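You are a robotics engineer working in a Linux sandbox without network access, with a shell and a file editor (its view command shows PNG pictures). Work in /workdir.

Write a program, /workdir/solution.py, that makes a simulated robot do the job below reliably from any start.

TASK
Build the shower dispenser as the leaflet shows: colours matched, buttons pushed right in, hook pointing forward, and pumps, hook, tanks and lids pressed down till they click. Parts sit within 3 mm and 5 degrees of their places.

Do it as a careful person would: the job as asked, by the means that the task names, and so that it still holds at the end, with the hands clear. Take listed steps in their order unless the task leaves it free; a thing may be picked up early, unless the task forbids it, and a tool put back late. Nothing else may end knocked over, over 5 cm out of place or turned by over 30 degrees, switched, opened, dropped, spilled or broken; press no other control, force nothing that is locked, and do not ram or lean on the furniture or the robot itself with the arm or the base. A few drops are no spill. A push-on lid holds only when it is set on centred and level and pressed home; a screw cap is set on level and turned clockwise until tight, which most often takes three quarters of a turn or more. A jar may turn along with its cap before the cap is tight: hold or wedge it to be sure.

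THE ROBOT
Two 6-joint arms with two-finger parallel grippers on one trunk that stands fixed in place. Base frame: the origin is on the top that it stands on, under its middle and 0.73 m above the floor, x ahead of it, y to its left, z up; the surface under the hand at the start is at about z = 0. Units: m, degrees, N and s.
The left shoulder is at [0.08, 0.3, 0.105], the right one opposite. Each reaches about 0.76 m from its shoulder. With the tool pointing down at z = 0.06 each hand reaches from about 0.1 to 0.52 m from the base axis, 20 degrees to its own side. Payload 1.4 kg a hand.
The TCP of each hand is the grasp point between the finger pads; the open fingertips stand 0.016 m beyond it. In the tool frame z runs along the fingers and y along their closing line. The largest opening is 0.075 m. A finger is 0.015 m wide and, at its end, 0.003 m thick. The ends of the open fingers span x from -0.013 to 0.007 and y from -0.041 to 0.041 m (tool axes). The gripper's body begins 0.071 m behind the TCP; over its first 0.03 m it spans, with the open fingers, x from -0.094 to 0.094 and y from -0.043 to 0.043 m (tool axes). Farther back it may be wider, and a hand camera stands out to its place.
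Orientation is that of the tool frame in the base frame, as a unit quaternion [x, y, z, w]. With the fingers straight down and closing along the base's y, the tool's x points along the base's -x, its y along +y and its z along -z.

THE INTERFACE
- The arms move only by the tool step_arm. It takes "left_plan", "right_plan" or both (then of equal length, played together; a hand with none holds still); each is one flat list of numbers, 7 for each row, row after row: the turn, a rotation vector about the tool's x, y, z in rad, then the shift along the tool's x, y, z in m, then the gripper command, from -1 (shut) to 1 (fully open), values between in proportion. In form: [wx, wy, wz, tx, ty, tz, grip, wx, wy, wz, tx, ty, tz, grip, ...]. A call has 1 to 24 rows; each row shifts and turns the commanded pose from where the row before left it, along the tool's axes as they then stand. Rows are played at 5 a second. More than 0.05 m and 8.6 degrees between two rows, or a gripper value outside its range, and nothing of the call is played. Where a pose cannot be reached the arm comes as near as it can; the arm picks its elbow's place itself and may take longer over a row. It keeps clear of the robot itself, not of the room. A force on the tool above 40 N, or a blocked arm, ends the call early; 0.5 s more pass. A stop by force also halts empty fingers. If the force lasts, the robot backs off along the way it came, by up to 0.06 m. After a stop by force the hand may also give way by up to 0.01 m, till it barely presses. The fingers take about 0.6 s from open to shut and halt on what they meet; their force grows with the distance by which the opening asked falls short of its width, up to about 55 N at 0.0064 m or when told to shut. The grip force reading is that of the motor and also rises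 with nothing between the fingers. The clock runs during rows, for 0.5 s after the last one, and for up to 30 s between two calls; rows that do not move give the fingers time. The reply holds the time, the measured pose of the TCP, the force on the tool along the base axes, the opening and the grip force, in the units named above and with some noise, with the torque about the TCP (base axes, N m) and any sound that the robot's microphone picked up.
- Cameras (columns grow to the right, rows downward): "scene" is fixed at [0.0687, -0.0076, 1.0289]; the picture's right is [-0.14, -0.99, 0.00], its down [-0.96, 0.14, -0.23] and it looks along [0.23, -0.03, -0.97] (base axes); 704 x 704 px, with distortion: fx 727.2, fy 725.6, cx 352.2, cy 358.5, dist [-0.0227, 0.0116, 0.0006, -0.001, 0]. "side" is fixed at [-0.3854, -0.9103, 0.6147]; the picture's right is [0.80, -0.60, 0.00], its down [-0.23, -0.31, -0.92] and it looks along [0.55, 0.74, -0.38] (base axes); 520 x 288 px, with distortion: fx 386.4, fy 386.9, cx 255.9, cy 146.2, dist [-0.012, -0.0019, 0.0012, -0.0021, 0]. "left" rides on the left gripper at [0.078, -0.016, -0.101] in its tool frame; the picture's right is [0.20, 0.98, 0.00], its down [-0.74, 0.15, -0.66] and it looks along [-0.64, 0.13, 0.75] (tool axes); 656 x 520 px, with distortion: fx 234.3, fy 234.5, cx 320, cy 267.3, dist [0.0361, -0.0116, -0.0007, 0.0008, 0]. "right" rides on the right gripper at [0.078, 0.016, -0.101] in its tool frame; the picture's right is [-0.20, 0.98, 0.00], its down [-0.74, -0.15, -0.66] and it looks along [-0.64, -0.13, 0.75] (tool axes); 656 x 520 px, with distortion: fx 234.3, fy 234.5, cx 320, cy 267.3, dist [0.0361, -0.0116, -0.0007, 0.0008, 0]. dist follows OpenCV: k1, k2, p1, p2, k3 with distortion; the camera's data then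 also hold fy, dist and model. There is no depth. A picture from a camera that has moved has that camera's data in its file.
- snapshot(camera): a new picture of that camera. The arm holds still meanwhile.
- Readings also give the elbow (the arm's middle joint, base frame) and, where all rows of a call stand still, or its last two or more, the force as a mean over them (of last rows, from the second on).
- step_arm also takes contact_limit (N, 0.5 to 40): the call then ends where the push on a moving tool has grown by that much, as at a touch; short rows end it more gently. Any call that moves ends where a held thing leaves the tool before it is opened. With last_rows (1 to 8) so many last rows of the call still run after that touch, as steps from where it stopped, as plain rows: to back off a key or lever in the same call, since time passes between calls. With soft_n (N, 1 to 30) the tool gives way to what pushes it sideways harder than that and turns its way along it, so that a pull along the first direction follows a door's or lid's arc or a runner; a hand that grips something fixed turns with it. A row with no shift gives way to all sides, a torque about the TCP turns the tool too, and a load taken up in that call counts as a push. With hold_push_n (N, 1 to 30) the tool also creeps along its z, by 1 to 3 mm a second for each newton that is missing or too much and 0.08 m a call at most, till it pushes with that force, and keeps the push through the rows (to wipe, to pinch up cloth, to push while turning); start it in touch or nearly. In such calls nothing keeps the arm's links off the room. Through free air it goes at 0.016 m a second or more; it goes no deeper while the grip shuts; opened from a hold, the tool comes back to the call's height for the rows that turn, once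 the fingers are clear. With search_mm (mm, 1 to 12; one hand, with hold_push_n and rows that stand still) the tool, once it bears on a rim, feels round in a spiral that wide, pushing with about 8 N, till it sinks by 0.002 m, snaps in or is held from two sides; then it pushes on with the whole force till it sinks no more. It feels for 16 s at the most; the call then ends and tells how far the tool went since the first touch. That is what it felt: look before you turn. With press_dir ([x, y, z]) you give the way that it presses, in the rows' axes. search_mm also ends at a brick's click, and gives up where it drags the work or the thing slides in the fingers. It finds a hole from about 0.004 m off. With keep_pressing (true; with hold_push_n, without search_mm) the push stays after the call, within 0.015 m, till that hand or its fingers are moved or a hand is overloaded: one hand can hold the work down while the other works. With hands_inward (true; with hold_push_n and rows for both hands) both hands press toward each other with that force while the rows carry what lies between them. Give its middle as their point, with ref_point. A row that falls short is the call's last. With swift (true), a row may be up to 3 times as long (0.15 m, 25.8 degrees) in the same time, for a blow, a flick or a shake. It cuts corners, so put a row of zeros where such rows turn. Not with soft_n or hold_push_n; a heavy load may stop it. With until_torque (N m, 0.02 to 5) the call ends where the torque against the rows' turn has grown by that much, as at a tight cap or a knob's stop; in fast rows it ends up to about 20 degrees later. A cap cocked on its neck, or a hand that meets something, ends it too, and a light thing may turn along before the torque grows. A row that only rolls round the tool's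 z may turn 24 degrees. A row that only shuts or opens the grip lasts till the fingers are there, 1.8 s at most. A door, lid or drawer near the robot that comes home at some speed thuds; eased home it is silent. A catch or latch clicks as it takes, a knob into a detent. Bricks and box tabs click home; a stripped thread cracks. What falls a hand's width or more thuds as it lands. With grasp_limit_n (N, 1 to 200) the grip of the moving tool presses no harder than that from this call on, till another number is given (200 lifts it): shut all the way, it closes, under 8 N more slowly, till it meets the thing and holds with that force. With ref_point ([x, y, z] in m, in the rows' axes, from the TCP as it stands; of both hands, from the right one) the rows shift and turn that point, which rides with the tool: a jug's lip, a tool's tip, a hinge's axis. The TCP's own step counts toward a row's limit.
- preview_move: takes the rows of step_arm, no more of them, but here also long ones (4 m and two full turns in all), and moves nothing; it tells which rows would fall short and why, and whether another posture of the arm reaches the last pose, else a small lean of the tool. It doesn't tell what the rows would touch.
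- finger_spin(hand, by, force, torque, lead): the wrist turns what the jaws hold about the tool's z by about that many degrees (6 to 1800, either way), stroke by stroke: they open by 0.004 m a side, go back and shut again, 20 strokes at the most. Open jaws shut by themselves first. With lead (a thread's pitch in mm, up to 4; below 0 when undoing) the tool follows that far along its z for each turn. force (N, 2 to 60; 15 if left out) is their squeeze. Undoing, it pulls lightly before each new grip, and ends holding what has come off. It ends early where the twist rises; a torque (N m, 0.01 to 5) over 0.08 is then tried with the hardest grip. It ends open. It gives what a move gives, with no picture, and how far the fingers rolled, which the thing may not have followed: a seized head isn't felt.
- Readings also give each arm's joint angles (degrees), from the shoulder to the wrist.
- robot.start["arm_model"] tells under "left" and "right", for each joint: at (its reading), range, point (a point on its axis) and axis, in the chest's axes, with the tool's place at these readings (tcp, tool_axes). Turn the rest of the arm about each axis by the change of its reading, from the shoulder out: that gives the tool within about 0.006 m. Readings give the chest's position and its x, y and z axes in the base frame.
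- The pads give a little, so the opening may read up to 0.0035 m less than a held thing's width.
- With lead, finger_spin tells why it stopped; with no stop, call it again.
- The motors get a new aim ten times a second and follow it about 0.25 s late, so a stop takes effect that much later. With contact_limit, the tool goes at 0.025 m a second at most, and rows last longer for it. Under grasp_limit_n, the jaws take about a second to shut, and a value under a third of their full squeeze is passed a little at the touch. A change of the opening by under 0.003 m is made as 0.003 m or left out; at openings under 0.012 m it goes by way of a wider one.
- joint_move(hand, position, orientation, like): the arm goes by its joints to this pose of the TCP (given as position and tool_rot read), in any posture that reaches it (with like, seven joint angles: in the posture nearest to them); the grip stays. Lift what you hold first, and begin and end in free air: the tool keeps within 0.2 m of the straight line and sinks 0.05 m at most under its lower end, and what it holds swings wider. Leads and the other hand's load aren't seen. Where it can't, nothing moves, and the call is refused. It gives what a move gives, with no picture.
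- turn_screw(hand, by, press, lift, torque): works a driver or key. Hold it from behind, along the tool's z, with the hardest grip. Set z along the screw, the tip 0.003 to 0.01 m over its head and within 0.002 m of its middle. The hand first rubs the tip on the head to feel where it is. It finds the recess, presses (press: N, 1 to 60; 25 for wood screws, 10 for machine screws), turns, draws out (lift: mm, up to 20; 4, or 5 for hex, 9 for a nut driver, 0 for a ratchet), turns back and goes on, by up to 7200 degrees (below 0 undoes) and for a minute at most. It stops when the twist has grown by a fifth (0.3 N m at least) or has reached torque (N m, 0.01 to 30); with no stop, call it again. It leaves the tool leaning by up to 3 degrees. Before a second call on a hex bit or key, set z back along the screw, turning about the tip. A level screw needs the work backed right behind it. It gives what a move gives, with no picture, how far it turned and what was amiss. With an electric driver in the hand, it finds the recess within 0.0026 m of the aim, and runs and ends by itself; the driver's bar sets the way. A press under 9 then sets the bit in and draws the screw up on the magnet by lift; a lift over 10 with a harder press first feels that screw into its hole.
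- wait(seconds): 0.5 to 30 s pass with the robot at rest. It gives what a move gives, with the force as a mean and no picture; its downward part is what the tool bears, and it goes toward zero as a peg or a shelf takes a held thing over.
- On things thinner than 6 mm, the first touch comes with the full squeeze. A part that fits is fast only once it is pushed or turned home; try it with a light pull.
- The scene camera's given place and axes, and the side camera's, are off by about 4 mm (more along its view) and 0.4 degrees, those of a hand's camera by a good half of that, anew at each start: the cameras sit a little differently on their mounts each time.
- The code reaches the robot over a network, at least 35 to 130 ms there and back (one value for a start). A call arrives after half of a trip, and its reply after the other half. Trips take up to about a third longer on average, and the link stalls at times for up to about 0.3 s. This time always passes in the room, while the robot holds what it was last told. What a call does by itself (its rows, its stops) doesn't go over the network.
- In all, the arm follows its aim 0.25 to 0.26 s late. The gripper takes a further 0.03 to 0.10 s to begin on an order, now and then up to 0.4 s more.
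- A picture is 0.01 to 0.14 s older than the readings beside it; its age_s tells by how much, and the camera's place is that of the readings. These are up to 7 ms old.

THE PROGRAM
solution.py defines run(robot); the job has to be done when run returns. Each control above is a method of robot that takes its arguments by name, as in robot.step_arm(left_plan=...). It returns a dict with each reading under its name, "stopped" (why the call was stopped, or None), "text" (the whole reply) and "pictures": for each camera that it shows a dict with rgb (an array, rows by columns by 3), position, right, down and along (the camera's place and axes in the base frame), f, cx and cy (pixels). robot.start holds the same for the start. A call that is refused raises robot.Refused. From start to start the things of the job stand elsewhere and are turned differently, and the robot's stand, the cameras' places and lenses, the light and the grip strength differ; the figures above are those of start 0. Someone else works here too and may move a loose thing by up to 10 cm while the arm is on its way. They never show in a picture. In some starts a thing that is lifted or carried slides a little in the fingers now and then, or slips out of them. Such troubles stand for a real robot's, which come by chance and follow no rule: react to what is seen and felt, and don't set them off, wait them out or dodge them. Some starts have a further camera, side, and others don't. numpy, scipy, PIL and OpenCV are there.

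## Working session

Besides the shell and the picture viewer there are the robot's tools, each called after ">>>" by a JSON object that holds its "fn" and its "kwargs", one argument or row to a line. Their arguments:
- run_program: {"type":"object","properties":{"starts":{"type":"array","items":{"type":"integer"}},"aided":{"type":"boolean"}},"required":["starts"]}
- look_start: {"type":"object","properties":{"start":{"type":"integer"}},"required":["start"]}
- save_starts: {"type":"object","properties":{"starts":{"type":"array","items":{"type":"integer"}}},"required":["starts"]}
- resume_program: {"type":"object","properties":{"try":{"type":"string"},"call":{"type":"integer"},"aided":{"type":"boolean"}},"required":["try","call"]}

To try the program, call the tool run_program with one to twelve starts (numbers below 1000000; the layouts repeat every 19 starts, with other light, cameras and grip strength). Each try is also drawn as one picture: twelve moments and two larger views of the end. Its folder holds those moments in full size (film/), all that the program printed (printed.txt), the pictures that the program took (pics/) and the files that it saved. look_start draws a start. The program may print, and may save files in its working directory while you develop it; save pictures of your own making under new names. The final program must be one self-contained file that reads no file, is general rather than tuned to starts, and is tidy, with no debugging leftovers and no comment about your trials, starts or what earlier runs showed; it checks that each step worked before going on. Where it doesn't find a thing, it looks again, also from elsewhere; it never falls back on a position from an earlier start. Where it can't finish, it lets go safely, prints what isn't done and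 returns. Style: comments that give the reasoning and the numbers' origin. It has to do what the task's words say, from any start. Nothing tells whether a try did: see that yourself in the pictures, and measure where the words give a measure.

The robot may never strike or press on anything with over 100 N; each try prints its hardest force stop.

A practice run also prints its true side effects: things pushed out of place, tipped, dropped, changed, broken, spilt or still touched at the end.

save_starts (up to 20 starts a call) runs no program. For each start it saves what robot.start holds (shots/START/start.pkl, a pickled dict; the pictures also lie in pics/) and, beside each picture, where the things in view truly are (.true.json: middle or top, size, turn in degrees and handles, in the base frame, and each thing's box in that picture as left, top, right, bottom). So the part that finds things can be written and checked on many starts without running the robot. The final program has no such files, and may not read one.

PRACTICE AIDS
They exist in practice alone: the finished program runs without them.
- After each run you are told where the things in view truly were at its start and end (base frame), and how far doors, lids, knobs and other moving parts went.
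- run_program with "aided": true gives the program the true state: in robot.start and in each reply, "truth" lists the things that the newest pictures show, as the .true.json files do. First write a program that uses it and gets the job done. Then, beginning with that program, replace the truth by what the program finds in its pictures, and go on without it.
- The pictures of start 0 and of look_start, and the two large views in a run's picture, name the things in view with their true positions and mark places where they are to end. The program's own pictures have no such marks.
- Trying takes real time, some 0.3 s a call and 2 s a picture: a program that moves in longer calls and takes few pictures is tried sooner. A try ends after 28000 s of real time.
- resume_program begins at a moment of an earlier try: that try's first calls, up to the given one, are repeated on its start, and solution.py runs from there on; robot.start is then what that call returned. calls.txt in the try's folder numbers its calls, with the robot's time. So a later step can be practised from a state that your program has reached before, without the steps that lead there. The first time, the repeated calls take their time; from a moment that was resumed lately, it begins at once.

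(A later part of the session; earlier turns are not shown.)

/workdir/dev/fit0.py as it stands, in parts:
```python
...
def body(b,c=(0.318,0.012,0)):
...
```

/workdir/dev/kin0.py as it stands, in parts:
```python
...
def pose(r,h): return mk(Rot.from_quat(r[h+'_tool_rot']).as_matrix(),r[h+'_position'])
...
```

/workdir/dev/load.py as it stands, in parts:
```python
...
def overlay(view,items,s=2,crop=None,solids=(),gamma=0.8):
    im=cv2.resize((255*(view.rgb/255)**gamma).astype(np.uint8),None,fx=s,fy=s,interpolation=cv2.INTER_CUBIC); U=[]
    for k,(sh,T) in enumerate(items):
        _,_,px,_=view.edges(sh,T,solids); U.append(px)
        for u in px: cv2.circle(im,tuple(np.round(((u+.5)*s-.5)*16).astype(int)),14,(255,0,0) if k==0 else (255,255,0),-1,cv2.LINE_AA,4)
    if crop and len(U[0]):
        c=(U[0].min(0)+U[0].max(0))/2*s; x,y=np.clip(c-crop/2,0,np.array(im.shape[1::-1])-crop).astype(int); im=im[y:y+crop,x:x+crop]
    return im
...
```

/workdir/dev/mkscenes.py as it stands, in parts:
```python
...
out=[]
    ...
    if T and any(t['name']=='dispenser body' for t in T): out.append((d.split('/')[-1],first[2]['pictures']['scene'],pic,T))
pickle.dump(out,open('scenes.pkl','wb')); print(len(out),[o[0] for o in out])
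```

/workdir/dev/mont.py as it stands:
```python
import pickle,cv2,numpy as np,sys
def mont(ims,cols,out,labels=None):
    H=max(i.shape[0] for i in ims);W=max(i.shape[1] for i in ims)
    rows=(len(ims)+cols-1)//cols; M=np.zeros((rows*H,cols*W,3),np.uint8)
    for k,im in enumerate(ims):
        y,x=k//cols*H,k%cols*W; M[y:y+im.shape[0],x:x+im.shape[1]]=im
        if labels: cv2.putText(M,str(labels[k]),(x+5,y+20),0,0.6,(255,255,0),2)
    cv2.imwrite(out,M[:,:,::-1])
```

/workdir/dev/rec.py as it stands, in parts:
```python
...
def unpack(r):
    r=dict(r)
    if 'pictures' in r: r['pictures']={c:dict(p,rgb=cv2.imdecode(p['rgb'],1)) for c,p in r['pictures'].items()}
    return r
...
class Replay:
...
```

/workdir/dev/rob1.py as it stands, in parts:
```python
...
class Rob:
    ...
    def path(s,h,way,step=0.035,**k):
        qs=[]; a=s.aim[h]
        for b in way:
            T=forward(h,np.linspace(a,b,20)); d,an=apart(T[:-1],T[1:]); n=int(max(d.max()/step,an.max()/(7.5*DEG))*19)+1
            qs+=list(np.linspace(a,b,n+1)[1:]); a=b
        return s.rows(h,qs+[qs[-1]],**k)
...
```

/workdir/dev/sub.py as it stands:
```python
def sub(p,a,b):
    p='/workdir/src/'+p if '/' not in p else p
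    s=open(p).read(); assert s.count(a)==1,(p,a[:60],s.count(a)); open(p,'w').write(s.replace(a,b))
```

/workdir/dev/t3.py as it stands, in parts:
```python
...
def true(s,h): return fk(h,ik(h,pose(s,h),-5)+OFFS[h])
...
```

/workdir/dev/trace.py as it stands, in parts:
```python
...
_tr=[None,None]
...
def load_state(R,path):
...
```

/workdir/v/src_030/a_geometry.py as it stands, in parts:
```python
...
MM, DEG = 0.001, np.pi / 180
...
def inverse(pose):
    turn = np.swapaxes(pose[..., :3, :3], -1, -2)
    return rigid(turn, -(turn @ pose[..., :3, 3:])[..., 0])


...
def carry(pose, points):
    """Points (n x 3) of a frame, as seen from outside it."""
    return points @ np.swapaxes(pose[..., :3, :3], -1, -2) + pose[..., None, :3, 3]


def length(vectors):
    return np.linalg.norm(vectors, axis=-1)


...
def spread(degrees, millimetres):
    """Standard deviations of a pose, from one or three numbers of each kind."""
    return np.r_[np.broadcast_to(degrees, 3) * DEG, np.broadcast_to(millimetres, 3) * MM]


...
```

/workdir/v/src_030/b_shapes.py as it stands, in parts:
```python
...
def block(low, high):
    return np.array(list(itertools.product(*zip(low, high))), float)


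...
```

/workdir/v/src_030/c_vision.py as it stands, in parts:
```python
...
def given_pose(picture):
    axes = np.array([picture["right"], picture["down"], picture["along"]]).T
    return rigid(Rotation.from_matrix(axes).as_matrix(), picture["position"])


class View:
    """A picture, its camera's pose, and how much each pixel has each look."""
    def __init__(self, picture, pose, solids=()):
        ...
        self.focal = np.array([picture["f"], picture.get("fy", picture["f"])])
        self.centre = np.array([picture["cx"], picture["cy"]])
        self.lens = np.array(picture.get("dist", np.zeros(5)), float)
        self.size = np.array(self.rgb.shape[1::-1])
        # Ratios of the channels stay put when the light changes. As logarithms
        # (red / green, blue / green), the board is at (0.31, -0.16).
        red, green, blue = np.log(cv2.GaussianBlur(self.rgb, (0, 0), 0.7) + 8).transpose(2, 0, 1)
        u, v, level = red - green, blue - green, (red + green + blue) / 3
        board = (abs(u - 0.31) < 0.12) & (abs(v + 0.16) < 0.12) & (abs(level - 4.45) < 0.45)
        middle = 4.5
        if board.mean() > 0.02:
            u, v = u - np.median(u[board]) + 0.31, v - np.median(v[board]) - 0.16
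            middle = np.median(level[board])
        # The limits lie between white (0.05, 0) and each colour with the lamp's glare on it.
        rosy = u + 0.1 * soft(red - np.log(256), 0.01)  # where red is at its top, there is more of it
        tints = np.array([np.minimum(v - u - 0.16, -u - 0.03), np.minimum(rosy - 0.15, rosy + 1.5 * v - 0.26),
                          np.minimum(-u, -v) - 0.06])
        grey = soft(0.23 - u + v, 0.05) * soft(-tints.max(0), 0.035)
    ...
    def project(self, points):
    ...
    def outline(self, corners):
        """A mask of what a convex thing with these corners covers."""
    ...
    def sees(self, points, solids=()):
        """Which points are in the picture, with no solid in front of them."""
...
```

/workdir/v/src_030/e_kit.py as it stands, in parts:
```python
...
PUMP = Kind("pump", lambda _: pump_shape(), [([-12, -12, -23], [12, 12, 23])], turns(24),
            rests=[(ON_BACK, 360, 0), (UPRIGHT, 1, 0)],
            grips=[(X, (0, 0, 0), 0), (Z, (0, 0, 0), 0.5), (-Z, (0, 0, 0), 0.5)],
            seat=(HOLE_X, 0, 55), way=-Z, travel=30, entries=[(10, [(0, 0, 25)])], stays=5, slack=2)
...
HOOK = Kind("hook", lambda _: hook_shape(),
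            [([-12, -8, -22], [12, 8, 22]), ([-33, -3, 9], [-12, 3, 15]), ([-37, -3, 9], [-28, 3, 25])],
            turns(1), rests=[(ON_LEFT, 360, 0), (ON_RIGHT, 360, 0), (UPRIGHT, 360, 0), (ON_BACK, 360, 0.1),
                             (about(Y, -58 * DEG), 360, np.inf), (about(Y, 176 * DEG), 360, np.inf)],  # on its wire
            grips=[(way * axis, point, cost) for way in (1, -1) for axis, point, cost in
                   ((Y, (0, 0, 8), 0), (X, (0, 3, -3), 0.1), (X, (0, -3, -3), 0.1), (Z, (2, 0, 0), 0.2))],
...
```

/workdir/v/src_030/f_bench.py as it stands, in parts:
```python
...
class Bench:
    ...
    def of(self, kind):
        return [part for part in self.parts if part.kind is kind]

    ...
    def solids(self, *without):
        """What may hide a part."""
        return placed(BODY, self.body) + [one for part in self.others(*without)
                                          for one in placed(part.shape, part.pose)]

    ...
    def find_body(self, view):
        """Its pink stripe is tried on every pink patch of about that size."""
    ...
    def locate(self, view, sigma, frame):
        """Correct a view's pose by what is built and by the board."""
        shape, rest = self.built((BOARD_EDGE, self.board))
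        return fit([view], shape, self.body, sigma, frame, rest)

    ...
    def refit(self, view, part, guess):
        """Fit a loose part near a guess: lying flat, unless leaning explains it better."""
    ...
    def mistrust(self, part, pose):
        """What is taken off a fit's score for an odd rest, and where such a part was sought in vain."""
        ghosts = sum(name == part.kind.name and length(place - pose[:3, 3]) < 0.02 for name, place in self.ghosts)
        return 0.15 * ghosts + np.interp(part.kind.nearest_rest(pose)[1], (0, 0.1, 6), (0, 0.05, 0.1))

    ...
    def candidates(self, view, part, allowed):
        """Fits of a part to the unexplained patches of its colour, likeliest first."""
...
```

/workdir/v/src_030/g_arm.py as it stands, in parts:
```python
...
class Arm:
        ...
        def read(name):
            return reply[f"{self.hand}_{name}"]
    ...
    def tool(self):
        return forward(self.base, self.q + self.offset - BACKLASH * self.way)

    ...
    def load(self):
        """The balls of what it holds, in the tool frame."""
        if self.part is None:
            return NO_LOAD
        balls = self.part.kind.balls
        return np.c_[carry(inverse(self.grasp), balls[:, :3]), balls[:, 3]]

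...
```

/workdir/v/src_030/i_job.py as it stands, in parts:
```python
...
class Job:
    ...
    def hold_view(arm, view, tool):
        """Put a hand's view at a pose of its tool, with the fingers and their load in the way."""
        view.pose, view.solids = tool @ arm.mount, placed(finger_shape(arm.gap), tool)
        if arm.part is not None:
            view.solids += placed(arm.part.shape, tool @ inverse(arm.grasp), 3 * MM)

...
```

View /workdir/v/a.png

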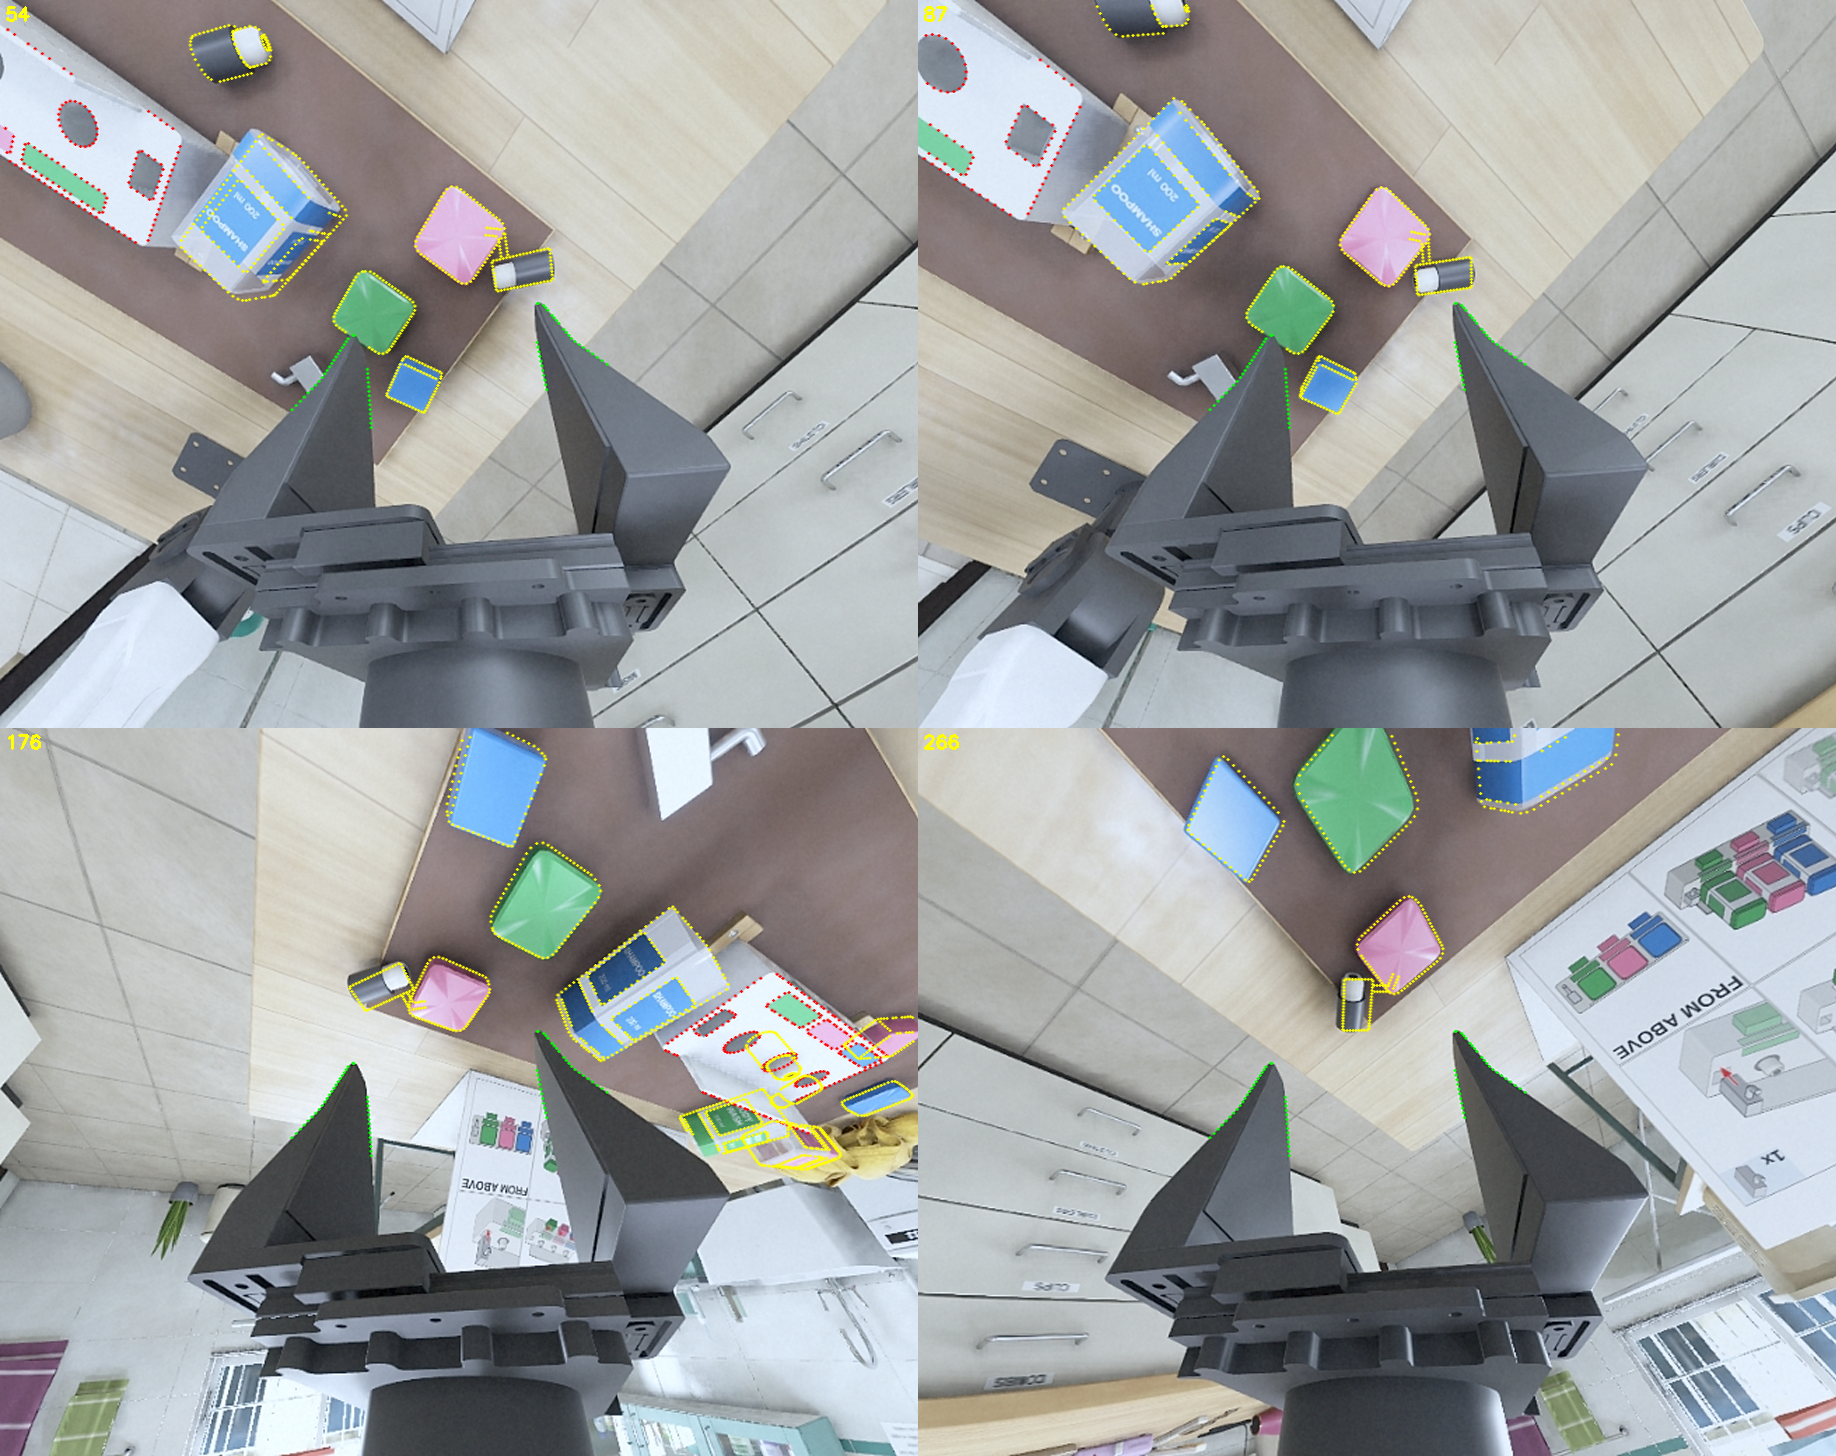

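View /workdir/v/b.png

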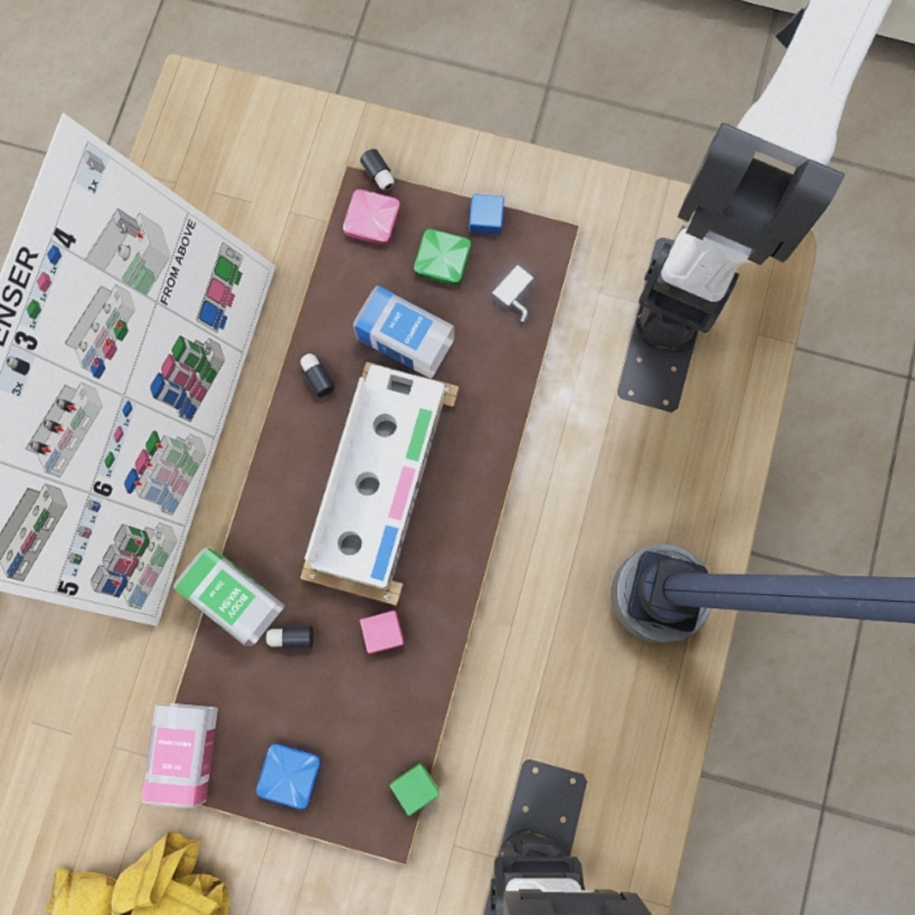

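```bash
cd /workdir/dev; cat > t90.py <<'E'
"""board hue in hand pictures, by the projected board"""
from load import *
import rec,load,re
exec(open('trace.py').read(),vars(load)); from load import *; from load import _tr,_job
from multiprocessing import Pool
def one(d):
    R=rec.Replay(d); out=[]; _tr[:]=[None,R]
    regs={int(m[1]):m[2]=='True' for m in re.finditer(r'^ *(\d+) +[\d.]+ +reg \w+ (\w+)',open(d+'/trace.txt').read(),re.M)}
    for f in sorted(glob.glob(d+'/st/look_*.pkl'))[::4]:
        n=int(f.split('_')[-1][:-4])+1
        if n>=len(R.L): continue
        job=load_state(R,f); arm=job.looker; pic=rec.unpack(R.L[n][2])['pictures'][arm.hand]
        v=View.__new__(View); v.pose=arm.tool()@arm.mount; v.focal=np.array([pic['f'],pic['fy']]); v.centre=np.array([pic['cx'],pic['cy']]); v.lens=np.array(pic['dist'],float); v.size=np.array(pic['rgb'].shape[1::-1])
        job.hold_view(arm,v,arm.tool())
        P=carry(job.bench.board,np.mgrid[-125:135:6,-335:365:6,12:13].reshape(3,-1).T*MM); P=P[v.sees(P,job.bench.solids())]
        px=np.rint(v.project(P)).astype(int); px=px[px[:,1]<380]
        r,g,b=np.log(cv2.GaussianBlur(pic['rgb'].astype(np.float32),(0,0),0.7)+8).transpose(2,0,1); U,V,L=r-g,b-g,(r+g+b)/3
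        m=(abs(U-0.31)<0.12)&(abs(V+0.16)<0.12)&(abs(L-4.45)<0.45)
        if len(px)<100: continue
        got=[np.median(a[m]) for a in (U,V,L)] if m.mean()>0.02 else [0.31,-0.16,4.5]
        out.append((d,n,regs.get(n),[np.median(a[px[:,1],px[:,0]]) for a in (U,V,L)],got,m.mean(),len(px)))
    return out
if __name__=='__main__':
    cv2.setNumThreads(1)
    D=[d for r in sys.argv[1:] for d in sorted(glob.glob('../runs/%s_start*'%r)) if os.path.exists(d+'/st')]
    with Pool(2) as P: res=sum(P.map(one,D,1),[])
    pickle.dump(res,open('hue.pkl','wb'))
    t=np.array([r[3] for r in res]); g=np.array([r[4] for r in res]); ok=np.array([bool(r[2]) for r in res])
    print(len(res)); print('true',np.percentile(t,[0.1,1,5,50,95,99,99.9],axis=0).T); print('err',np.percentile(g-t,[0.1,1,5,50,95,99,99.9],axis=0).T)
    e=abs(g-t)[:,:2].max(1)
    for lo,hi in((0,.02),(.02,.05),(.05,.1),(.1,.15),(.15,1)): k=(e>=lo)&(e<hi); print(lo,hi,k.sum(),'reg ok %.3f'%ok[k].mean())
E
time python3 t90.py 027 028 029 030
```

```text
1499
true [[ 0.14  0.16  0.21  0.27  0.32  0.34  0.35]
 [-0.25 -0.24 -0.22 -0.17 -0.09 -0.01  0.  ]
 [ 4.13  4.25  4.34  4.57  4.78  4.85  4.92]]
err [[-0.02 -0.01 -0.    0.    0.02  0.15  0.17]
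 [-0.16 -0.15 -0.01 -0.    0.    0.01  0.02]
 [-0.33 -0.22 -0.16 -0.02  0.05  0.13  0.2 ]]
0 0.02 1439 reg ok 0.987
0.02 0.05 40 reg ok 1.000
0.05 0.1 1 reg ok 1.000
0.1 0.15 1 reg ok 0.000
0.15 1 18 reg ok 0.833
real	3m3.287s
user	5m57.689s
sys	0m3.134s
```

```bash
cd /workdir/dev; python3 - <<'E'
s=open('t90.py').read()
s=s.replace("        if len(px)<100: continue\n","").replace("[np.median(a[px[:,1],px[:,0]]) for a in (U,V,L)],got,m.mean(),len(px))","[np.median(a[px[:,1],px[:,0]]) if len(px)>=100 else np.nan for a in (U,V,L)],got,m.mean(),len(px),np.array([U,V,L])[:,::8,::8].astype(np.float16))")
s=s.replace("open('hue.pkl','wb'))","open('/tmp/hue.pkl','wb')); res=[r for r in res if r[6]>=100]").replace("[::4]","[1::3]")
open('t90.py','w').write(s)
E
time python3 t90.py 027 028 029 030; cat > t91.py <<'E'
import pickle,numpy as np
np.set_printoptions(suppress=True,precision=2,linewidth=150)
res=pickle.load(open('/tmp/hue.pkl','rb'))
def old(u,v,l):
    m=(abs(u-0.31)<0.12)&(abs(v+0.16)<0.12)&(abs(l-4.45)<0.45)
    return [np.median(a[m]) for a in (u,v,l)] if m.mean()>0.02 else [0.31,-0.16,4.5]
def wide(u0,du,v0,dv):
    def f(u,v,l):
        m=(abs(u-u0)<du)&(abs(v-v0)<dv)&(abs(l-4.45)<0.45)
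        return [np.median(a[m]) for a in (u,v,l)] if m.mean()>0.02 else [0.31,-0.16,4.5]
    return f
t=np.array([r[3] for r in res]); has=~np.isnan(t[:,0]); print(len(res),has.sum())
for nm,f in dict(old=old,w1=wide(0.27,0.15,-0.12,0.16),w2=wide(0.28,0.14,-0.12,0.16),w3=wide(0.26,0.15,-0.11,0.16)).items():
    g=np.array([f(*r[7].astype(np.float32)) for r in res]); e=abs(g-t)[has,:2].max(1)
    print(nm,[(e>x).sum() for x in (0.02,0.04,0.08,0.12)],'level',np.percentile((g-t)[has,2],[0.2,1,50,99,99.8]),'| no board: u',np.percentile(g[~has,0],[0,5,50,100]) if (~has).any() else '')
E
python3 t91.py
```

```text
1972
true [[ 0.15  0.15  0.21  0.27  0.32  0.34  0.35]
 [-0.25 -0.24 -0.22 -0.17 -0.09 -0.01  0.  ]
 [ 4.15  4.24  4.34  4.57  4.77  4.85  4.92]]
err [[-0.03 -0.01 -0.    0.    0.02  0.16  0.16]
 [-0.16 -0.15 -0.01 -0.    0.    0.01  0.02]
 [-0.3  -0.23 -0.15 -0.01  0.05  0.14  0.22]]
0 0.02 1889 reg ok 0.985
0.02 0.05 48 reg ok 1.000
0.05 0.1 3 reg ok 1.000
0.1 0.15 2 reg ok 0.000
0.15 1 30 reg ok 0.933
1980 1972
old [np.int64(87), np.int64(38), np.int64(35), np.int64(32)] level [-0.3  -0.23 -0.01  0.14  0.2 ] | no board: u [0.24 0.25 0.31 0.32]
w1 [np.int64(76), np.int64(25), np.int64(12), np.int64(3)] level [-0.29 -0.2  -0.01  0.17  0.23] | no board: u [0.15 0.15 0.22 0.31]
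w2 [np.int64(55), np.int64(11), np.int64(4), np.int64(3)] level [-0.29 -0.21 -0.01  0.16  0.23] | no board: u [0.17 0.18 0.24 0.31]
w3 [np.int64(90), np.int64(42), np.int64(24), np.int64(12)] level [-0.28 -0.21 -0.01  0.16  0.21] | no board: u [0.14 0.14 0.21 0.31]
real	3m38.437s
user	7m8.121s
sys	0m2.251s
```

```bash
cd /workdir/dev; cat >> t91.py <<'E'
print()
def two(u0,du,v0,dv,r,lv=0.45):
    def f(u,v,l):
        ok=abs(l-4.45)<lv; m=(abs(u-u0)<du)&(abs(v-v0)<dv)&ok
        if m.mean()<=0.02: return [0.31,-0.16,4.5]
        m=(abs(u-np.median(u[m]))<r)&(abs(v-np.median(v[m]))<r)&ok
        return [np.median(a[m]) for a in (u,v,l)]
    return f
def diag(u0,du,s0,ds):
    def f(u,v,l):
        m=(abs(u-u0)<du)&(abs(u+v-s0)<ds)&(abs(l-4.45)<0.45)
        return [np.median(a[m]) for a in (u,v,l)] if m.mean()>0.02 else [0.31,-0.16,4.5]
    return f
print('u+v',np.percentile((t[:,0]+t[:,1])[has],[0.1,1,50,99,99.9]))
for nm,f in dict(t1=two(0.28,0.14,-0.12,0.16,0.06),t2=two(0.28,0.14,-0.12,0.16,0.04),d1=diag(0.27,0.15,0.13,0.1),d2=diag(0.27,0.15,0.14,0.12),d3=diag(0.27,0.16,0.15,0.1),d4=diag(0.27,0.14,0.15,0.12),d5=diag(0.28,0.15,0.14,0.1)).items():
    g=np.array([f(*r[7].astype(np.float32)) for r in res]); e=abs(g-t)[has,:2].max(1)
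    print(nm,[int((e>x).sum()) for x in (0.02,0.04,0.08,0.12)],'level',np.percentile((g-t)[has,2],[0.2,1,50,99,99.8]),'| no board: u',np.percentile(g[~has,0],[0,5,50,100]) if (~has).any() else '')
E
python3 t91.py | tail -8
```

```text
u+v [0.04 0.04 0.11 0.18 0.19]
t1 [53, 9, 6, 4] level [-0.3  -0.24 -0.01  0.14  0.39] | no board: u [0.14 0.15 0.22 0.31]
t2 [58, 9, 6, 3] level [-0.3  -0.24 -0.01  0.16  0.41] | no board: u [0.17 0.17 0.22 0.31]
d1 [41, 2, 0, 0] level [-0.29 -0.24 -0.01  0.12  0.17] | no board: u [0.16 0.17 0.31 0.31]
d2 [38, 2, 0, 0] level [-0.29 -0.24 -0.01  0.13  0.17] | no board: u [0.16 0.17 0.31 0.33]
d3 [51, 3, 0, 0] level [-0.3  -0.24 -0.01  0.12  0.17] | no board: u [0.17 0.18 0.31 0.31]
d4 [41, 2, 0, 0] level [-0.29 -0.24 -0.01  0.12  0.17] | no board: u [0.17 0.18 0.31 0.33]
d5 [45, 4, 1, 0] level [-0.29 -0.24 -0.01  0.12  0.17] | no board: u [0.17 0.18 0.31 0.31]
```

```bash
cd /workdir/dev; cat mkscenes.py; python3 - <<'E'
from sub import sub
sub('c_vision.py',"""        board = (abs(u - 0.31) < 0.12) & (abs(v + 0.16) < 0.12) & (abs(level - 4.45) < 0.45)
""","""        # A camera's colour cast runs from warm to cold, and so hardly changes their sum.
        board = (abs(u - 0.27) < 0.15) & (abs(u + v - 0.13) < 0.11) & (abs(level - 4.45) < 0.45)
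""")
import pickle
S=pickle.load(open('scenes.pkl','rb')); print(len(S),[e[0] for e in S][-5:])
E
ls ../runs | cut -c1-3 | uniq -c | tr '\n' ' '
```

```text
"""collect the first parked scene picture of each run, with the truth"""
from load import *
import rec
out=[]
for d in sorted(glob.glob('../runs/0[12][0-9]_*')):
    if d.split('/')[-1][:3]<'015' or not os.path.exists(d+'/log.pkl'): continue
    f=open(d+'/log.pkl','rb'); first=pickle.load(f)
    if first[1].get('n0'): continue
    T=None
    try:
        for _ in range(60):
            nm,k,r=pickle.load(f)
            if k.get('camera')=='scene': T=r.get('truth'); pic=r['pictures']['scene']; break
    except EOFError: continue
    if T: T=T+[t for t in first[2]['truth'] if t['name'] not in [u['name'] for u in T]]
    if T and any(t['name']=='dispenser body' for t in T): out.append((d.split('/')[-1],first[2]['pictures']['scene'],pic,T))
pickle.dump(out,open('scenes.pkl','wb')); print(len(out),[o[0] for o in out])
58 ['024_start87', '024_start88', '024_start89', '024_start90', '024_start91']
      1 002       1 003       1 004       3 005       3 006       2 007       1 008       1 009       1 010       1 011       2 012       1 013       3 014      12 015       4 016       4 017       4 018       4 019       4 020       6 021      12 022      12 023      12 024      12 025      12 026      12 027      12 028      12 029      12 030 
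```

```bash
cd /workdir/dev; sed -i "s/0\[12\]\[0-9\]_/0[123][0-9]_/; s/print(len(out),\[o\[0\] for o in out\])/print(len(out))/" mkscenes.py; sed -i "s/pickle.dump(out,open('scenes.pkl','wb'))/out=[(a,{k:v for k,v in b.items() if k!='rgb'},c,d) for a,b,c,d in out]; pickle.dump(out,open('\/tmp\/scenes.pkl','wb'))/" mkscenes.py; python3 mkscenes.py; rm scenes.pkl; ln -s /tmp/scenes.pkl scenes.pkl; ls -la /tmp/scenes.pkl
cat > t92.py <<'E'
"""pump against hook, at each other's true places, in scene pictures"""
from load import *
from multiprocessing import Pool
def one(e):
    name,p0,pic,T=e; pic=dict(pic,rgb=cv2.imdecode(pic['rgb'],1)); b=Bench(); v=View(pic,given_pose(p0))
    if not b.find_body(v): return []
    f=b.locate(v,spread(0.5,[5,5,8]),v.pose); v.pose=b.body@inverse(f.pose)@v.pose
    B=np.array([t for t in T if t['name']=='dispenser body'][0]['centre'])*[1,1,0]; out=[]
    for t in T:
        if t['name'] in('pump unit','flannel hook'):
            c=carry(b.body,(np.array(t['centre'])-B)[None])[0]; al=v.outline(c+block([-.03,-.03,-.015],[.03,.03,.02])); r=[]
            for p in (b.of(PUMP)[0],b.of(HOOK)[0]):
                fits=[o for o in b.candidates(v,p,al) if o.count>12 and length(o.pose[:3,3]-c)<0.03]
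                fits=[b.refit(v,p,o.pose) for o in fits[:3] if o.merit>=0.7*fits[0].merit]
                o=max(fits,key=lambda o:o.merit,default=None); r+=[0,0] if o is None else [o.score-b.mistrust(p,o.pose),o.count]
            out.append((name,t['name'],r))
    return out
if __name__=='__main__':
    cv2.setNumThreads(1); S=pickle.load(open('scenes.pkl','rb'))
    with Pool(2) as P: res=sum(P.map(one,S),[])
    pickle.dump(res,open('/tmp/rival.pkl','wb'))
    for nm in('pump unit','flannel hook'):
        r=np.array([x[2] for x in res if x[1]==nm]); print(nm,len(r))
        for lab,a in(('pump score',r[:,0]),('hook score',r[:,2]),('pump-hook',r[:,0]-r[:,2]),('merit diff',(r[:,0]-.3)*r[:,1]-(r[:,2]-.3)*r[:,3])): print('  ',lab,np.percentile(a,[0,1,5,50,95,99,100]))
    print([x for x in res if '1133' in x[0]])
E
time python3 t92.py
```

```text
118
-rw-r--r-- 1 agent agent 90319756 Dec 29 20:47 /tmp/scenes.pkl
pump unit 354
   pump score [0.   0.   0.65 0.84 0.94 0.96 0.97]
   hook score [0.   0.   0.36 0.48 0.66 0.78 0.8 ]
   pump-hook [-0.78 -0.19  0.03  0.35  0.49  0.53  0.9 ]
   merit diff [-7.25 -4.68  1.03 24.55 35.65 37.9  40.69]
flannel hook 118
   pump score [0.   0.   0.   0.32 0.41 0.44 0.45]
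   hook score [0.42 0.57 0.64 0.84 0.9  0.91 0.92]
   pump-hook [-0.92 -0.9  -0.88 -0.55 -0.39 -0.25 -0.09]
   merit diff [-44.8  -43.35 -42.11 -36.94 -20.11 -16.75  -6.41]
[('030_start1133', 'pump unit', [np.float64(0.8548714202389193), 61, np.float64(0.3789919611498624), 74]), ('030_start1133', 'pump unit', [np.float64(0.7817739528583961), 59, np.float64(0.3553300223151107), 74]), ('030_start1133', 'pump unit', [np.float64(0.7537949816515205), 88, np.float64(0.4753321806035004), 71]), ('030_start1133', 'flannel hook', [np.float64(0.32348105139034655), 90, np.float64(0.4151304240634895), 74])]
real	3m18.865s
user	6m28.274s
sys	0m1.740s
```

```bash
cd /workdir/dev; cat > t93.py <<'E'
from load import *
S={e[0]:e for e in pickle.load(open('scenes.pkl','rb'))}; res=pickle.load(open('/tmp/rival.pkl','rb'))
ims=[];labs=[]; k={}
for name,tn,r in res:
    j=k[name,tn]=k.get((name,tn),-1)+1
    if (r[0]<0.55 if tn=='pump unit' else r[2]<0.63):
        _,p0,pic,T=S[name]; pic=dict(pic,rgb=cv2.imdecode(pic['rgb'],1)); b=Bench(); v=View(pic,given_pose(p0)); b.find_body(v)
        f=b.locate(v,spread(0.5,[5,5,8]),v.pose); v.pose=b.body@inverse(f.pose)@v.pose
        B=np.array([t for t in T if t['name']=='dispenser body'][0]['centre'])*[1,1,0]; t=[t for t in T if t['name']==tn][j]
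        c=carry(b.body,(np.array(t['centre'])-B)[None])[0]; al=v.outline(c+block([-.03,-.03,-.015],[.03,.03,.02])); p=b.of(PUMP if tn=='pump unit' else HOOK)[0]
        fits=[o for o in b.candidates(v,p,al) if o.count>12 and length(o.pose[:3,3]-c)<0.03]
        im=overlay(v,[(p.shape,fits[0].pose)] if fits else [],4); u=(v.project(c)*4).astype(int); im=cv2.copyMakeBorder(im,140,140,140,140,0)[u[1]:u[1]+280,u[0]:u[0]+280]
        ims.append(im); labs.append('%s %.2f/%d %.2f/%d'%(name[9:],*r))
mont(ims,5,'../v/a.png',labs)
E
python3 t93.py
```

```text
(no output)
```

View /workdir/v/a.png

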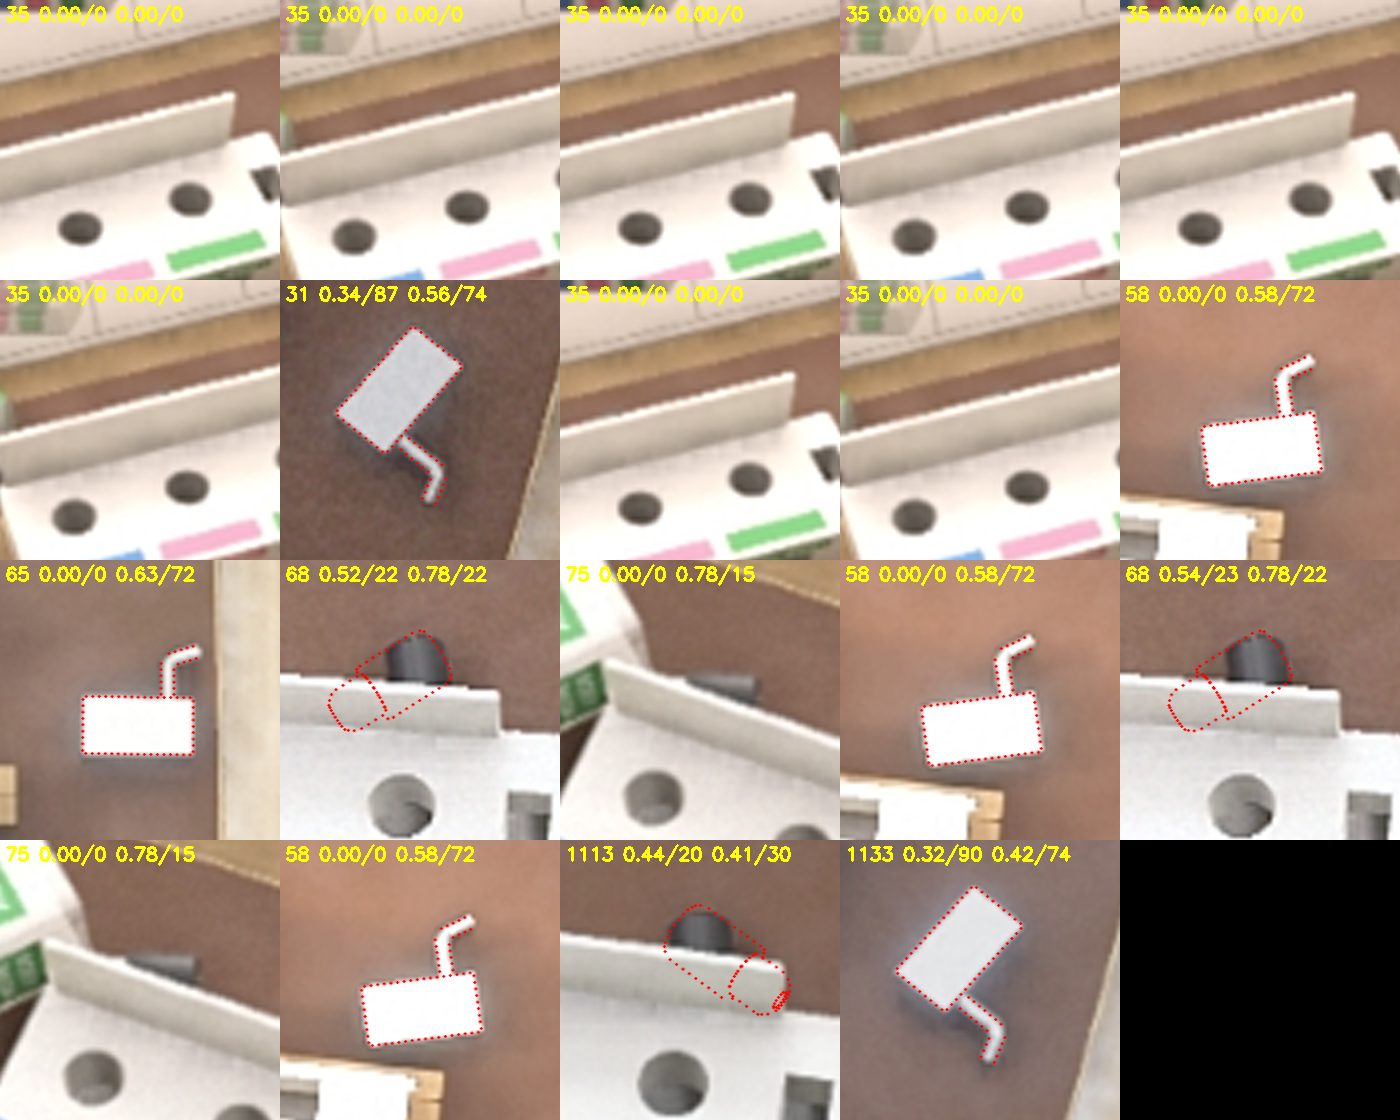

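```bash
cd /workdir/dev; python3 - <<'E'
from load import *
S=pickle.load(open('scenes.pkl','rb')); P=[]
for name,_,_,T in S:
    B=np.array([t for t in T if t['name']=='dispenser body'][0]['centre'])
    for t in T:
        if any(t['name'].endswith(k) for k in('unit','button','tank','lid','hook')):
            c=np.array(t['centre']); P.append([*c[:2],*(c-B)[:2],np.hypot(c[0]-0.08,abs(c[1])-0.3),B[0]])
P=np.array(P); print(len(P)); print(np.percentile(P,[0,0.2,1,99,99.8,100],axis=0).round(3).astype(str))
print([t for t in S[-1][3] if t['name']=='pump unit'][0]); print([t for t in S[-1][3] if 'hook' in t['name']][0])
E
grep -n "reach\|stand\b\|self.stand" ../src/g_arm.py | head; cat ../src/g_arm.py | sed -n 1,135p
```

```text
1534
[['0.095' '-0.509' '-0.173' '-0.369' '0.076' '0.268']
 ['0.098' '-0.509' '-0.17' '-0.369' '0.076' '0.268']
 ['0.147' '-0.503' '-0.131' '-0.363' '0.083' '0.268']
 ['0.498' '0.398' '0.21' '0.342' '0.47' '0.318']
 ['0.55' '0.404' '0.232' '0.383' '0.489' '0.318']
 ['0.55' '0.404' '0.232' '0.386' '0.489' '0.318']]
{'name': 'pump unit', 'centre': [0.407, -0.008, 0.024], 'size': [0.024, 0.024, 0.046], 'yaw': 140.0, 'tilt': 90, 'foot_top_z': [0.01, 0.038]}
{'name': 'flannel hook', 'centre': [0.178, -0.09, 0.02], 'size': [0.016, 0.049, 0.047], 'yaw': 141.0, 'tilt': 90, 'foot_top_z': [0.012, 0.028]}
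26:        self.stand = np.array([0.06, 0.3 * SIDE[hand], 0.105])
29:        self.shunned = np.zeros((0, 6))  # postures that it failed to reach
31:        self.mount = inverse(forward(self.stand, self.q)) @ given_pose(robot.start["pictures"][hand])
46:        self.q = solve(self.stand, rigid(turn, read("position")))
54:        return self.stand + self.errors[6:9]
123:            far, turn = apart(forward(self.stand, chain[-1]), forward(self.stand, aim))
125:        poses = forward(self.stand, chain)
133:            if reply["stopped"] or "out of reach" in reply["text"]:
134:                self.give_up(f"was stopped ({reply['stopped'] or 'out of reach'})")
141:        pose = forward(self.stand, self.q)


# --------------------------------------------------------------------------
# Driving an arm whose joints have friction and whose readings are off.
# --------------------------------------------------------------------------

READY = np.array([0, -10, 75, 75, 0, 0]) * DEG
PLAY = np.array([0.25, 0.6, 0.5, 0.6, 0.55, 0.38]) * DEG  # friction stops a joint so far short
BACKLASH = np.array([0.17, 0, 0, 0, 0, 0]) * DEG          # the base trails its motor by this
# What the readings may be off by: each joint, the base's place, and each joint
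# once more for the part that changes with the posture.
ERRORS = np.r_[np.array([2, 2, 2, 3, 3, 4]) * DEG, np.array([9, 9, 3]) * MM, np.full(6, 0.25 * DEG)]
SQUEEZE = 60  # N; in a lighter grip the parts swivel at a touch
UPPER_ARM_BOXES = [box([-46, -46, -30], [46, 46, 0]), box([-34, -28, 0], [34, 28, 264])]


class Trouble(Exception):
    """A step went wrong: the job looks again and plans anew."""


class Arm:
    """Joint angles q are those of the readings; poses are true ones, in the bench's frame."""

    def __init__(self, robot, hand):
        self.robot, self.hand = robot, hand
        self.stand = np.array([0.06, 0.3 * SIDE[hand], 0.105])
        self.parked = READY + [100 * DEG * SIDE[hand], 0, 0, 0, 0, 0]
        self.clicks = self.pops = 0      # of catches, heard as they took and as they let go
        self.shunned = np.zeros((0, 6))  # postures that it failed to reach
        self.take(robot.start)
        self.mount = inverse(forward(self.stand, self.q)) @ given_pose(robot.start["pictures"][hand])
        self.errors, self.doubt, self.seen_at = np.zeros(15), np.diag(ERRORS ** 2), self.q
        self.aim, self.wanted = self.q.copy(), self.q.copy()  # as commanded, and as meant
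        self.way, self.play, self.sag = np.zeros(6), PLAY.copy(), np.zeros(6)
        self.opening, self.neighbour = FULL_GAP, []  # the latter: boxes round the other arm, parked
        # What it holds, how wide that is, the tool's pose in that part's frame, and where it took it.
        self.part = self.width = self.grasp = self.taken_at = None
        self.unseen = self.landings = 0  # looks in a row that missed that part; tries to set it down

    # ----- Where it is

    def take(self, reply):
        def read(name):
            return reply[f"{self.hand}_{name}"]
        turn = Rotation.from_quat(read("tool_rot")).as_matrix()
        self.q = solve(self.stand, rigid(turn, read("position")))
        self.gap, self.force = read("finger_gap"), np.array(read("wrist_force"))
        heard = reply["text"].partition("heard:")[2]
        self.clicks += "snap" in heard or "click" in heard
        self.pops += "pop" in heard

    @property
    def base(self):
        return self.stand + self.errors[6:9]

    @property
    def offset(self):
        return self.errors[:6] + self.errors[9:]

    def tool(self):
        return forward(self.base, self.q + self.offset - BACKLASH * self.way)

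    def solve(self, poses):
        return solve(self.base, poses) - self.offset

    def is_parked(self):
        return abs(self.wanted - self.parked).max() < DEG

    def load(self):
        """The balls of what it holds, in the tool frame."""
        if self.part is None:
            return NO_LOAD
        balls = self.part.kind.balls
        return np.c_[carry(inverse(self.grasp), balls[:, :3]), balls[:, 3]]

    def gaps(self, q, gap, boxes, load=NO_LOAD):
        """Between the arm, with a load, and each box; last, its own upper arm."""
        load = np.vstack([load, [*self.mount[:3, 3], CAMERA_RADIUS]])
        points, radii = arm_balls(self.base, q + self.offset, gap, load)
        front = len(HAND_BALLS) + len(load)
        upper = links(self.base, q + self.offset)[0]
        own = box_gaps(carry(inverse(upper), points[..., :front, :]), radii[:front], UPPER_ARM_BOXES)
        return np.concatenate([box_gaps(points, radii, boxes), own.min(-1, keepdims=True)], -1)

    def outline(self, q):
        """Boxes round this arm, for the other one to keep clear of."""
        upper, fore, _, tool = links(self.base, q + self.offset)
        return [box([-50, -50, -40], [50, 50, 310], upper), box([-50, -50, 0], [50, 50, 330], fore),
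                box([-100, -60, -210], [100, 60, 20], tool)]

    # ----- Learning its errors (a Kalman filter)

    def slopes(self):
        """The tool's twist for a change of each error."""
        joints = jacobian(self.q + self.offset)
        return np.hstack([joints, np.vstack([np.zeros((3, 3)), self.tool()[:3, :3].T]), joints])

    def uncertainty(self):
        """Of the tool's pose. What was learnt of another posture fades within some 25 degrees."""
        keep = np.r_[np.ones(9), np.full(6, np.exp(-length(self.q - self.seen_at) / (25 * DEG)))]
        self.errors, self.seen_at = self.errors * keep, self.q
        self.doubt = self.doubt * np.outer(keep, keep) + np.diag((1 - keep ** 2) * ERRORS ** 2)
        return np.sqrt(np.diag(self.slopes() @ self.doubt @ self.slopes().T))

    def learn(self, tool, weight):
        """Take in where a picture puts the tool."""
        # Edge samples err alike, so the fit is half as sure as it reckons.
        noise = 4 * np.linalg.inv(weight + np.diag(spread(20, 100) ** -2.0)) + np.diag(spread(0.03, 0.1) ** 2)
        before = self.errors
        for _ in range(3):
            slopes = self.slopes()
            gain = self.doubt @ slopes.T @ np.linalg.inv(slopes @ self.doubt @ slopes.T + noise)
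            miss = untwist(inverse(self.tool()) @ tool) + slopes @ (self.errors - before)
            self.errors = before + gain @ miss
        self.doubt = self.doubt - gain @ slopes @ self.doubt

    # ----- Moving

    def send(self, aims, **options):
        """Play commanded joint angles as rows."""
        chain = [self.aim]
        for aim in aims:  # rows may be 0.05 m and 8.6 degrees long
            far, turn = apart(forward(self.stand, chain[-1]), forward(self.stand, aim))
            chain += list(np.linspace(chain[-1], aim, int(max(far / 0.046, turn / (8 * DEG))) + 2)[1:])
        poses = forward(self.stand, chain)
        rows = np.c_[untwist(inverse(poses[:-1]) @ poses[1:]),
                     np.full(len(chain) - 1, 2 * self.opening / FULL_GAP - 1)]
        for first in range(0, len(rows), 24):
            plan = {f"{self.hand}_plan": rows[first:first + 24].ravel().tolist()}
            reply = self.robot.step_arm(**plan, **options)
            self.take(reply)
            self.aim = chain[min(first + 24, len(rows))]
            if reply["stopped"] or "out of reach" in reply["text"]:
                self.give_up(f"was stopped ({reply['stopped'] or 'out of reach'})")
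```

>>> {"fn": "save_starts", "kwargs": {
  "starts": [2000,2001,2002,2003,2004,2005,2006,2007,2008,2009,2010,2011,2012,2013,2014,2015,2016,2017,2018,2019]
}}

```text
shots/2000: start.pkl, pics/000_scene.true.json, pics/000_right.true.json, pics/000_left.true.json, pics/000_side.true.json
shots/2001: start.pkl, pics/000_scene.true.json, pics/000_right.true.json, pics/000_left.true.json, pics/000_side.true.json
shots/2002: start.pkl, pics/000_scene.true.json, pics/000_right.true.json, pics/000_left.true.json, pics/000_side.true.json
shots/2003: start.pkl, pics/000_scene.true.json, pics/000_right.true.json, pics/000_left.true.json, pics/000_side.true.json
shots/2004: start.pkl, pics/000_scene.true.json, pics/000_right.true.json, pics/000_left.true.json, pics/000_side.true.json
shots/2005: start.pkl, pics/000_scene.true.json, pics/000_right.true.json, pics/000_left.true.json, pics/000_side.true.json
shots/2006: start.pkl, pics/000_scene.true.json, pics/000_right.true.json, pics/000_left.true.json, pics/000_side.true.json
shots/2007: start.pkl, pics/000_scene.true.json, pics/000_right.true.json, pics/000_left.true.json, pics/000_side.true.json
shots/2008: start.pkl, pics/000_scene.true.json, pics/000_right.true.json, pics/000_left.true.json, pics/000_side.true.json
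shots/2009: start.pkl, pics/000_scene.true.json, pics/000_right.true.json, pics/000_left.true.json, pics/000_side.true.json
shots/2010: start.pkl, pics/000_scene.true.json, pics/000_right.true.json, pics/000_left.true.json, pics/000_side.true.json
shots/2011: start.pkl, pics/000_scene.true.json, pics/000_right.true.json, pics/000_left.true.json, pics/000_side.true.json
shots/2012: start.pkl, pics/000_scene.true.json, pics/000_right.true.json, pics/000_left.true.json, pics/000_side.true.json
shots/2013: start.pkl, pics/000_scene.true.json, pics/000_right.true.json, pics/000_left.true.json, pics/000_side.true.json
shots/2014: start.pkl, pics/000_scene.true.json, pics/000_right.true.json, pics/000_left.true.json, pics/000_side.true.json
shots/2015: start.pkl, pics/000_scene.true.json, pics/000_right.true.json, pics/000_left.true.json, pics/000_side.true.json
shots/2016: start.pkl, pics/000_scene.true.json, pics/000_right.true.json, pics/000_left.true.json, pics/000_side.true.json
shots/2017: start.pkl, pics/000_scene.true.json, pics/000_right.true.json, pics/000_left.true.json, pics/000_side.true.json
shots/2018: start.pkl, pics/000_scene.true.json, pics/000_right.true.json, pics/000_left.true.json, pics/000_side.true.json
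shots/2019: start.pkl, pics/000_scene.true.json, pics/000_right.true.json, pics/000_left.true.json, pics/000_side.true.json
```

```bash
cd /workdir/dev; cat > t94.py <<'E'
"""how much do starts of one layout differ?"""
from load import *
def truth(n):
    T={}
    for c in('scene','side','left','right'):
        f=f'../shots/{n}/pics/000_{c}.true.json'
        if os.path.exists(f):
            j=json.load(open(f)); j=j if isinstance(j,list) else j.get('things',j)
            for t in j: T[t['name'],tuple(t['centre'])]=t
    return list(T.values())
if __name__=='__main__':
    for n in range(2000,2020):
        A,B=truth(n),truth(n%19); d=[]
        for t in A:
            e=min([length(np.array(t['centre'])-u['centre']) for u in B if u['name']==t['name']],default=np.nan)
            if e>0.004: d.append('%s %.0f'%(t['name'],e/MM))
        print(n,n%19,len(A),len(B),d)
E
python3 t94.py | cut -c1-250; grep -c . ../runs/030_start1127/calls.txt; ls ../runs | sed 's/.*start//' | awk '{print $1%19}' | sort -n | uniq -c | awk '{printf "%s:%s ",$2,$1}'
```

```text
2000 5 16 16 []
2001 6 16 16 []
2002 7 16 16 []
2003 8 16 16 []
2004 9 16 16 []
2005 10 16 16 []
2006 11 16 16 []
2007 12 16 16 []
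2008 13 16 16 []
2009 14 16 16 []
2010 15 16 16 []
2011 16 16 16 []
2012 17 16 16 []
2013 18 16 16 []
2014 0 16 16 []
2015 1 16 16 []
2016 2 16 16 []
2017 3 16 16 []
2018 4 16 16 []
2019 5 16 16 []
594
0:16 1:10 2:16 3:10 4:11 5:9 6:8 7:7 8:6 9:10 10:7 11:9 12:6 13:6 14:7 15:5 16:12 17:5 18:7 
```

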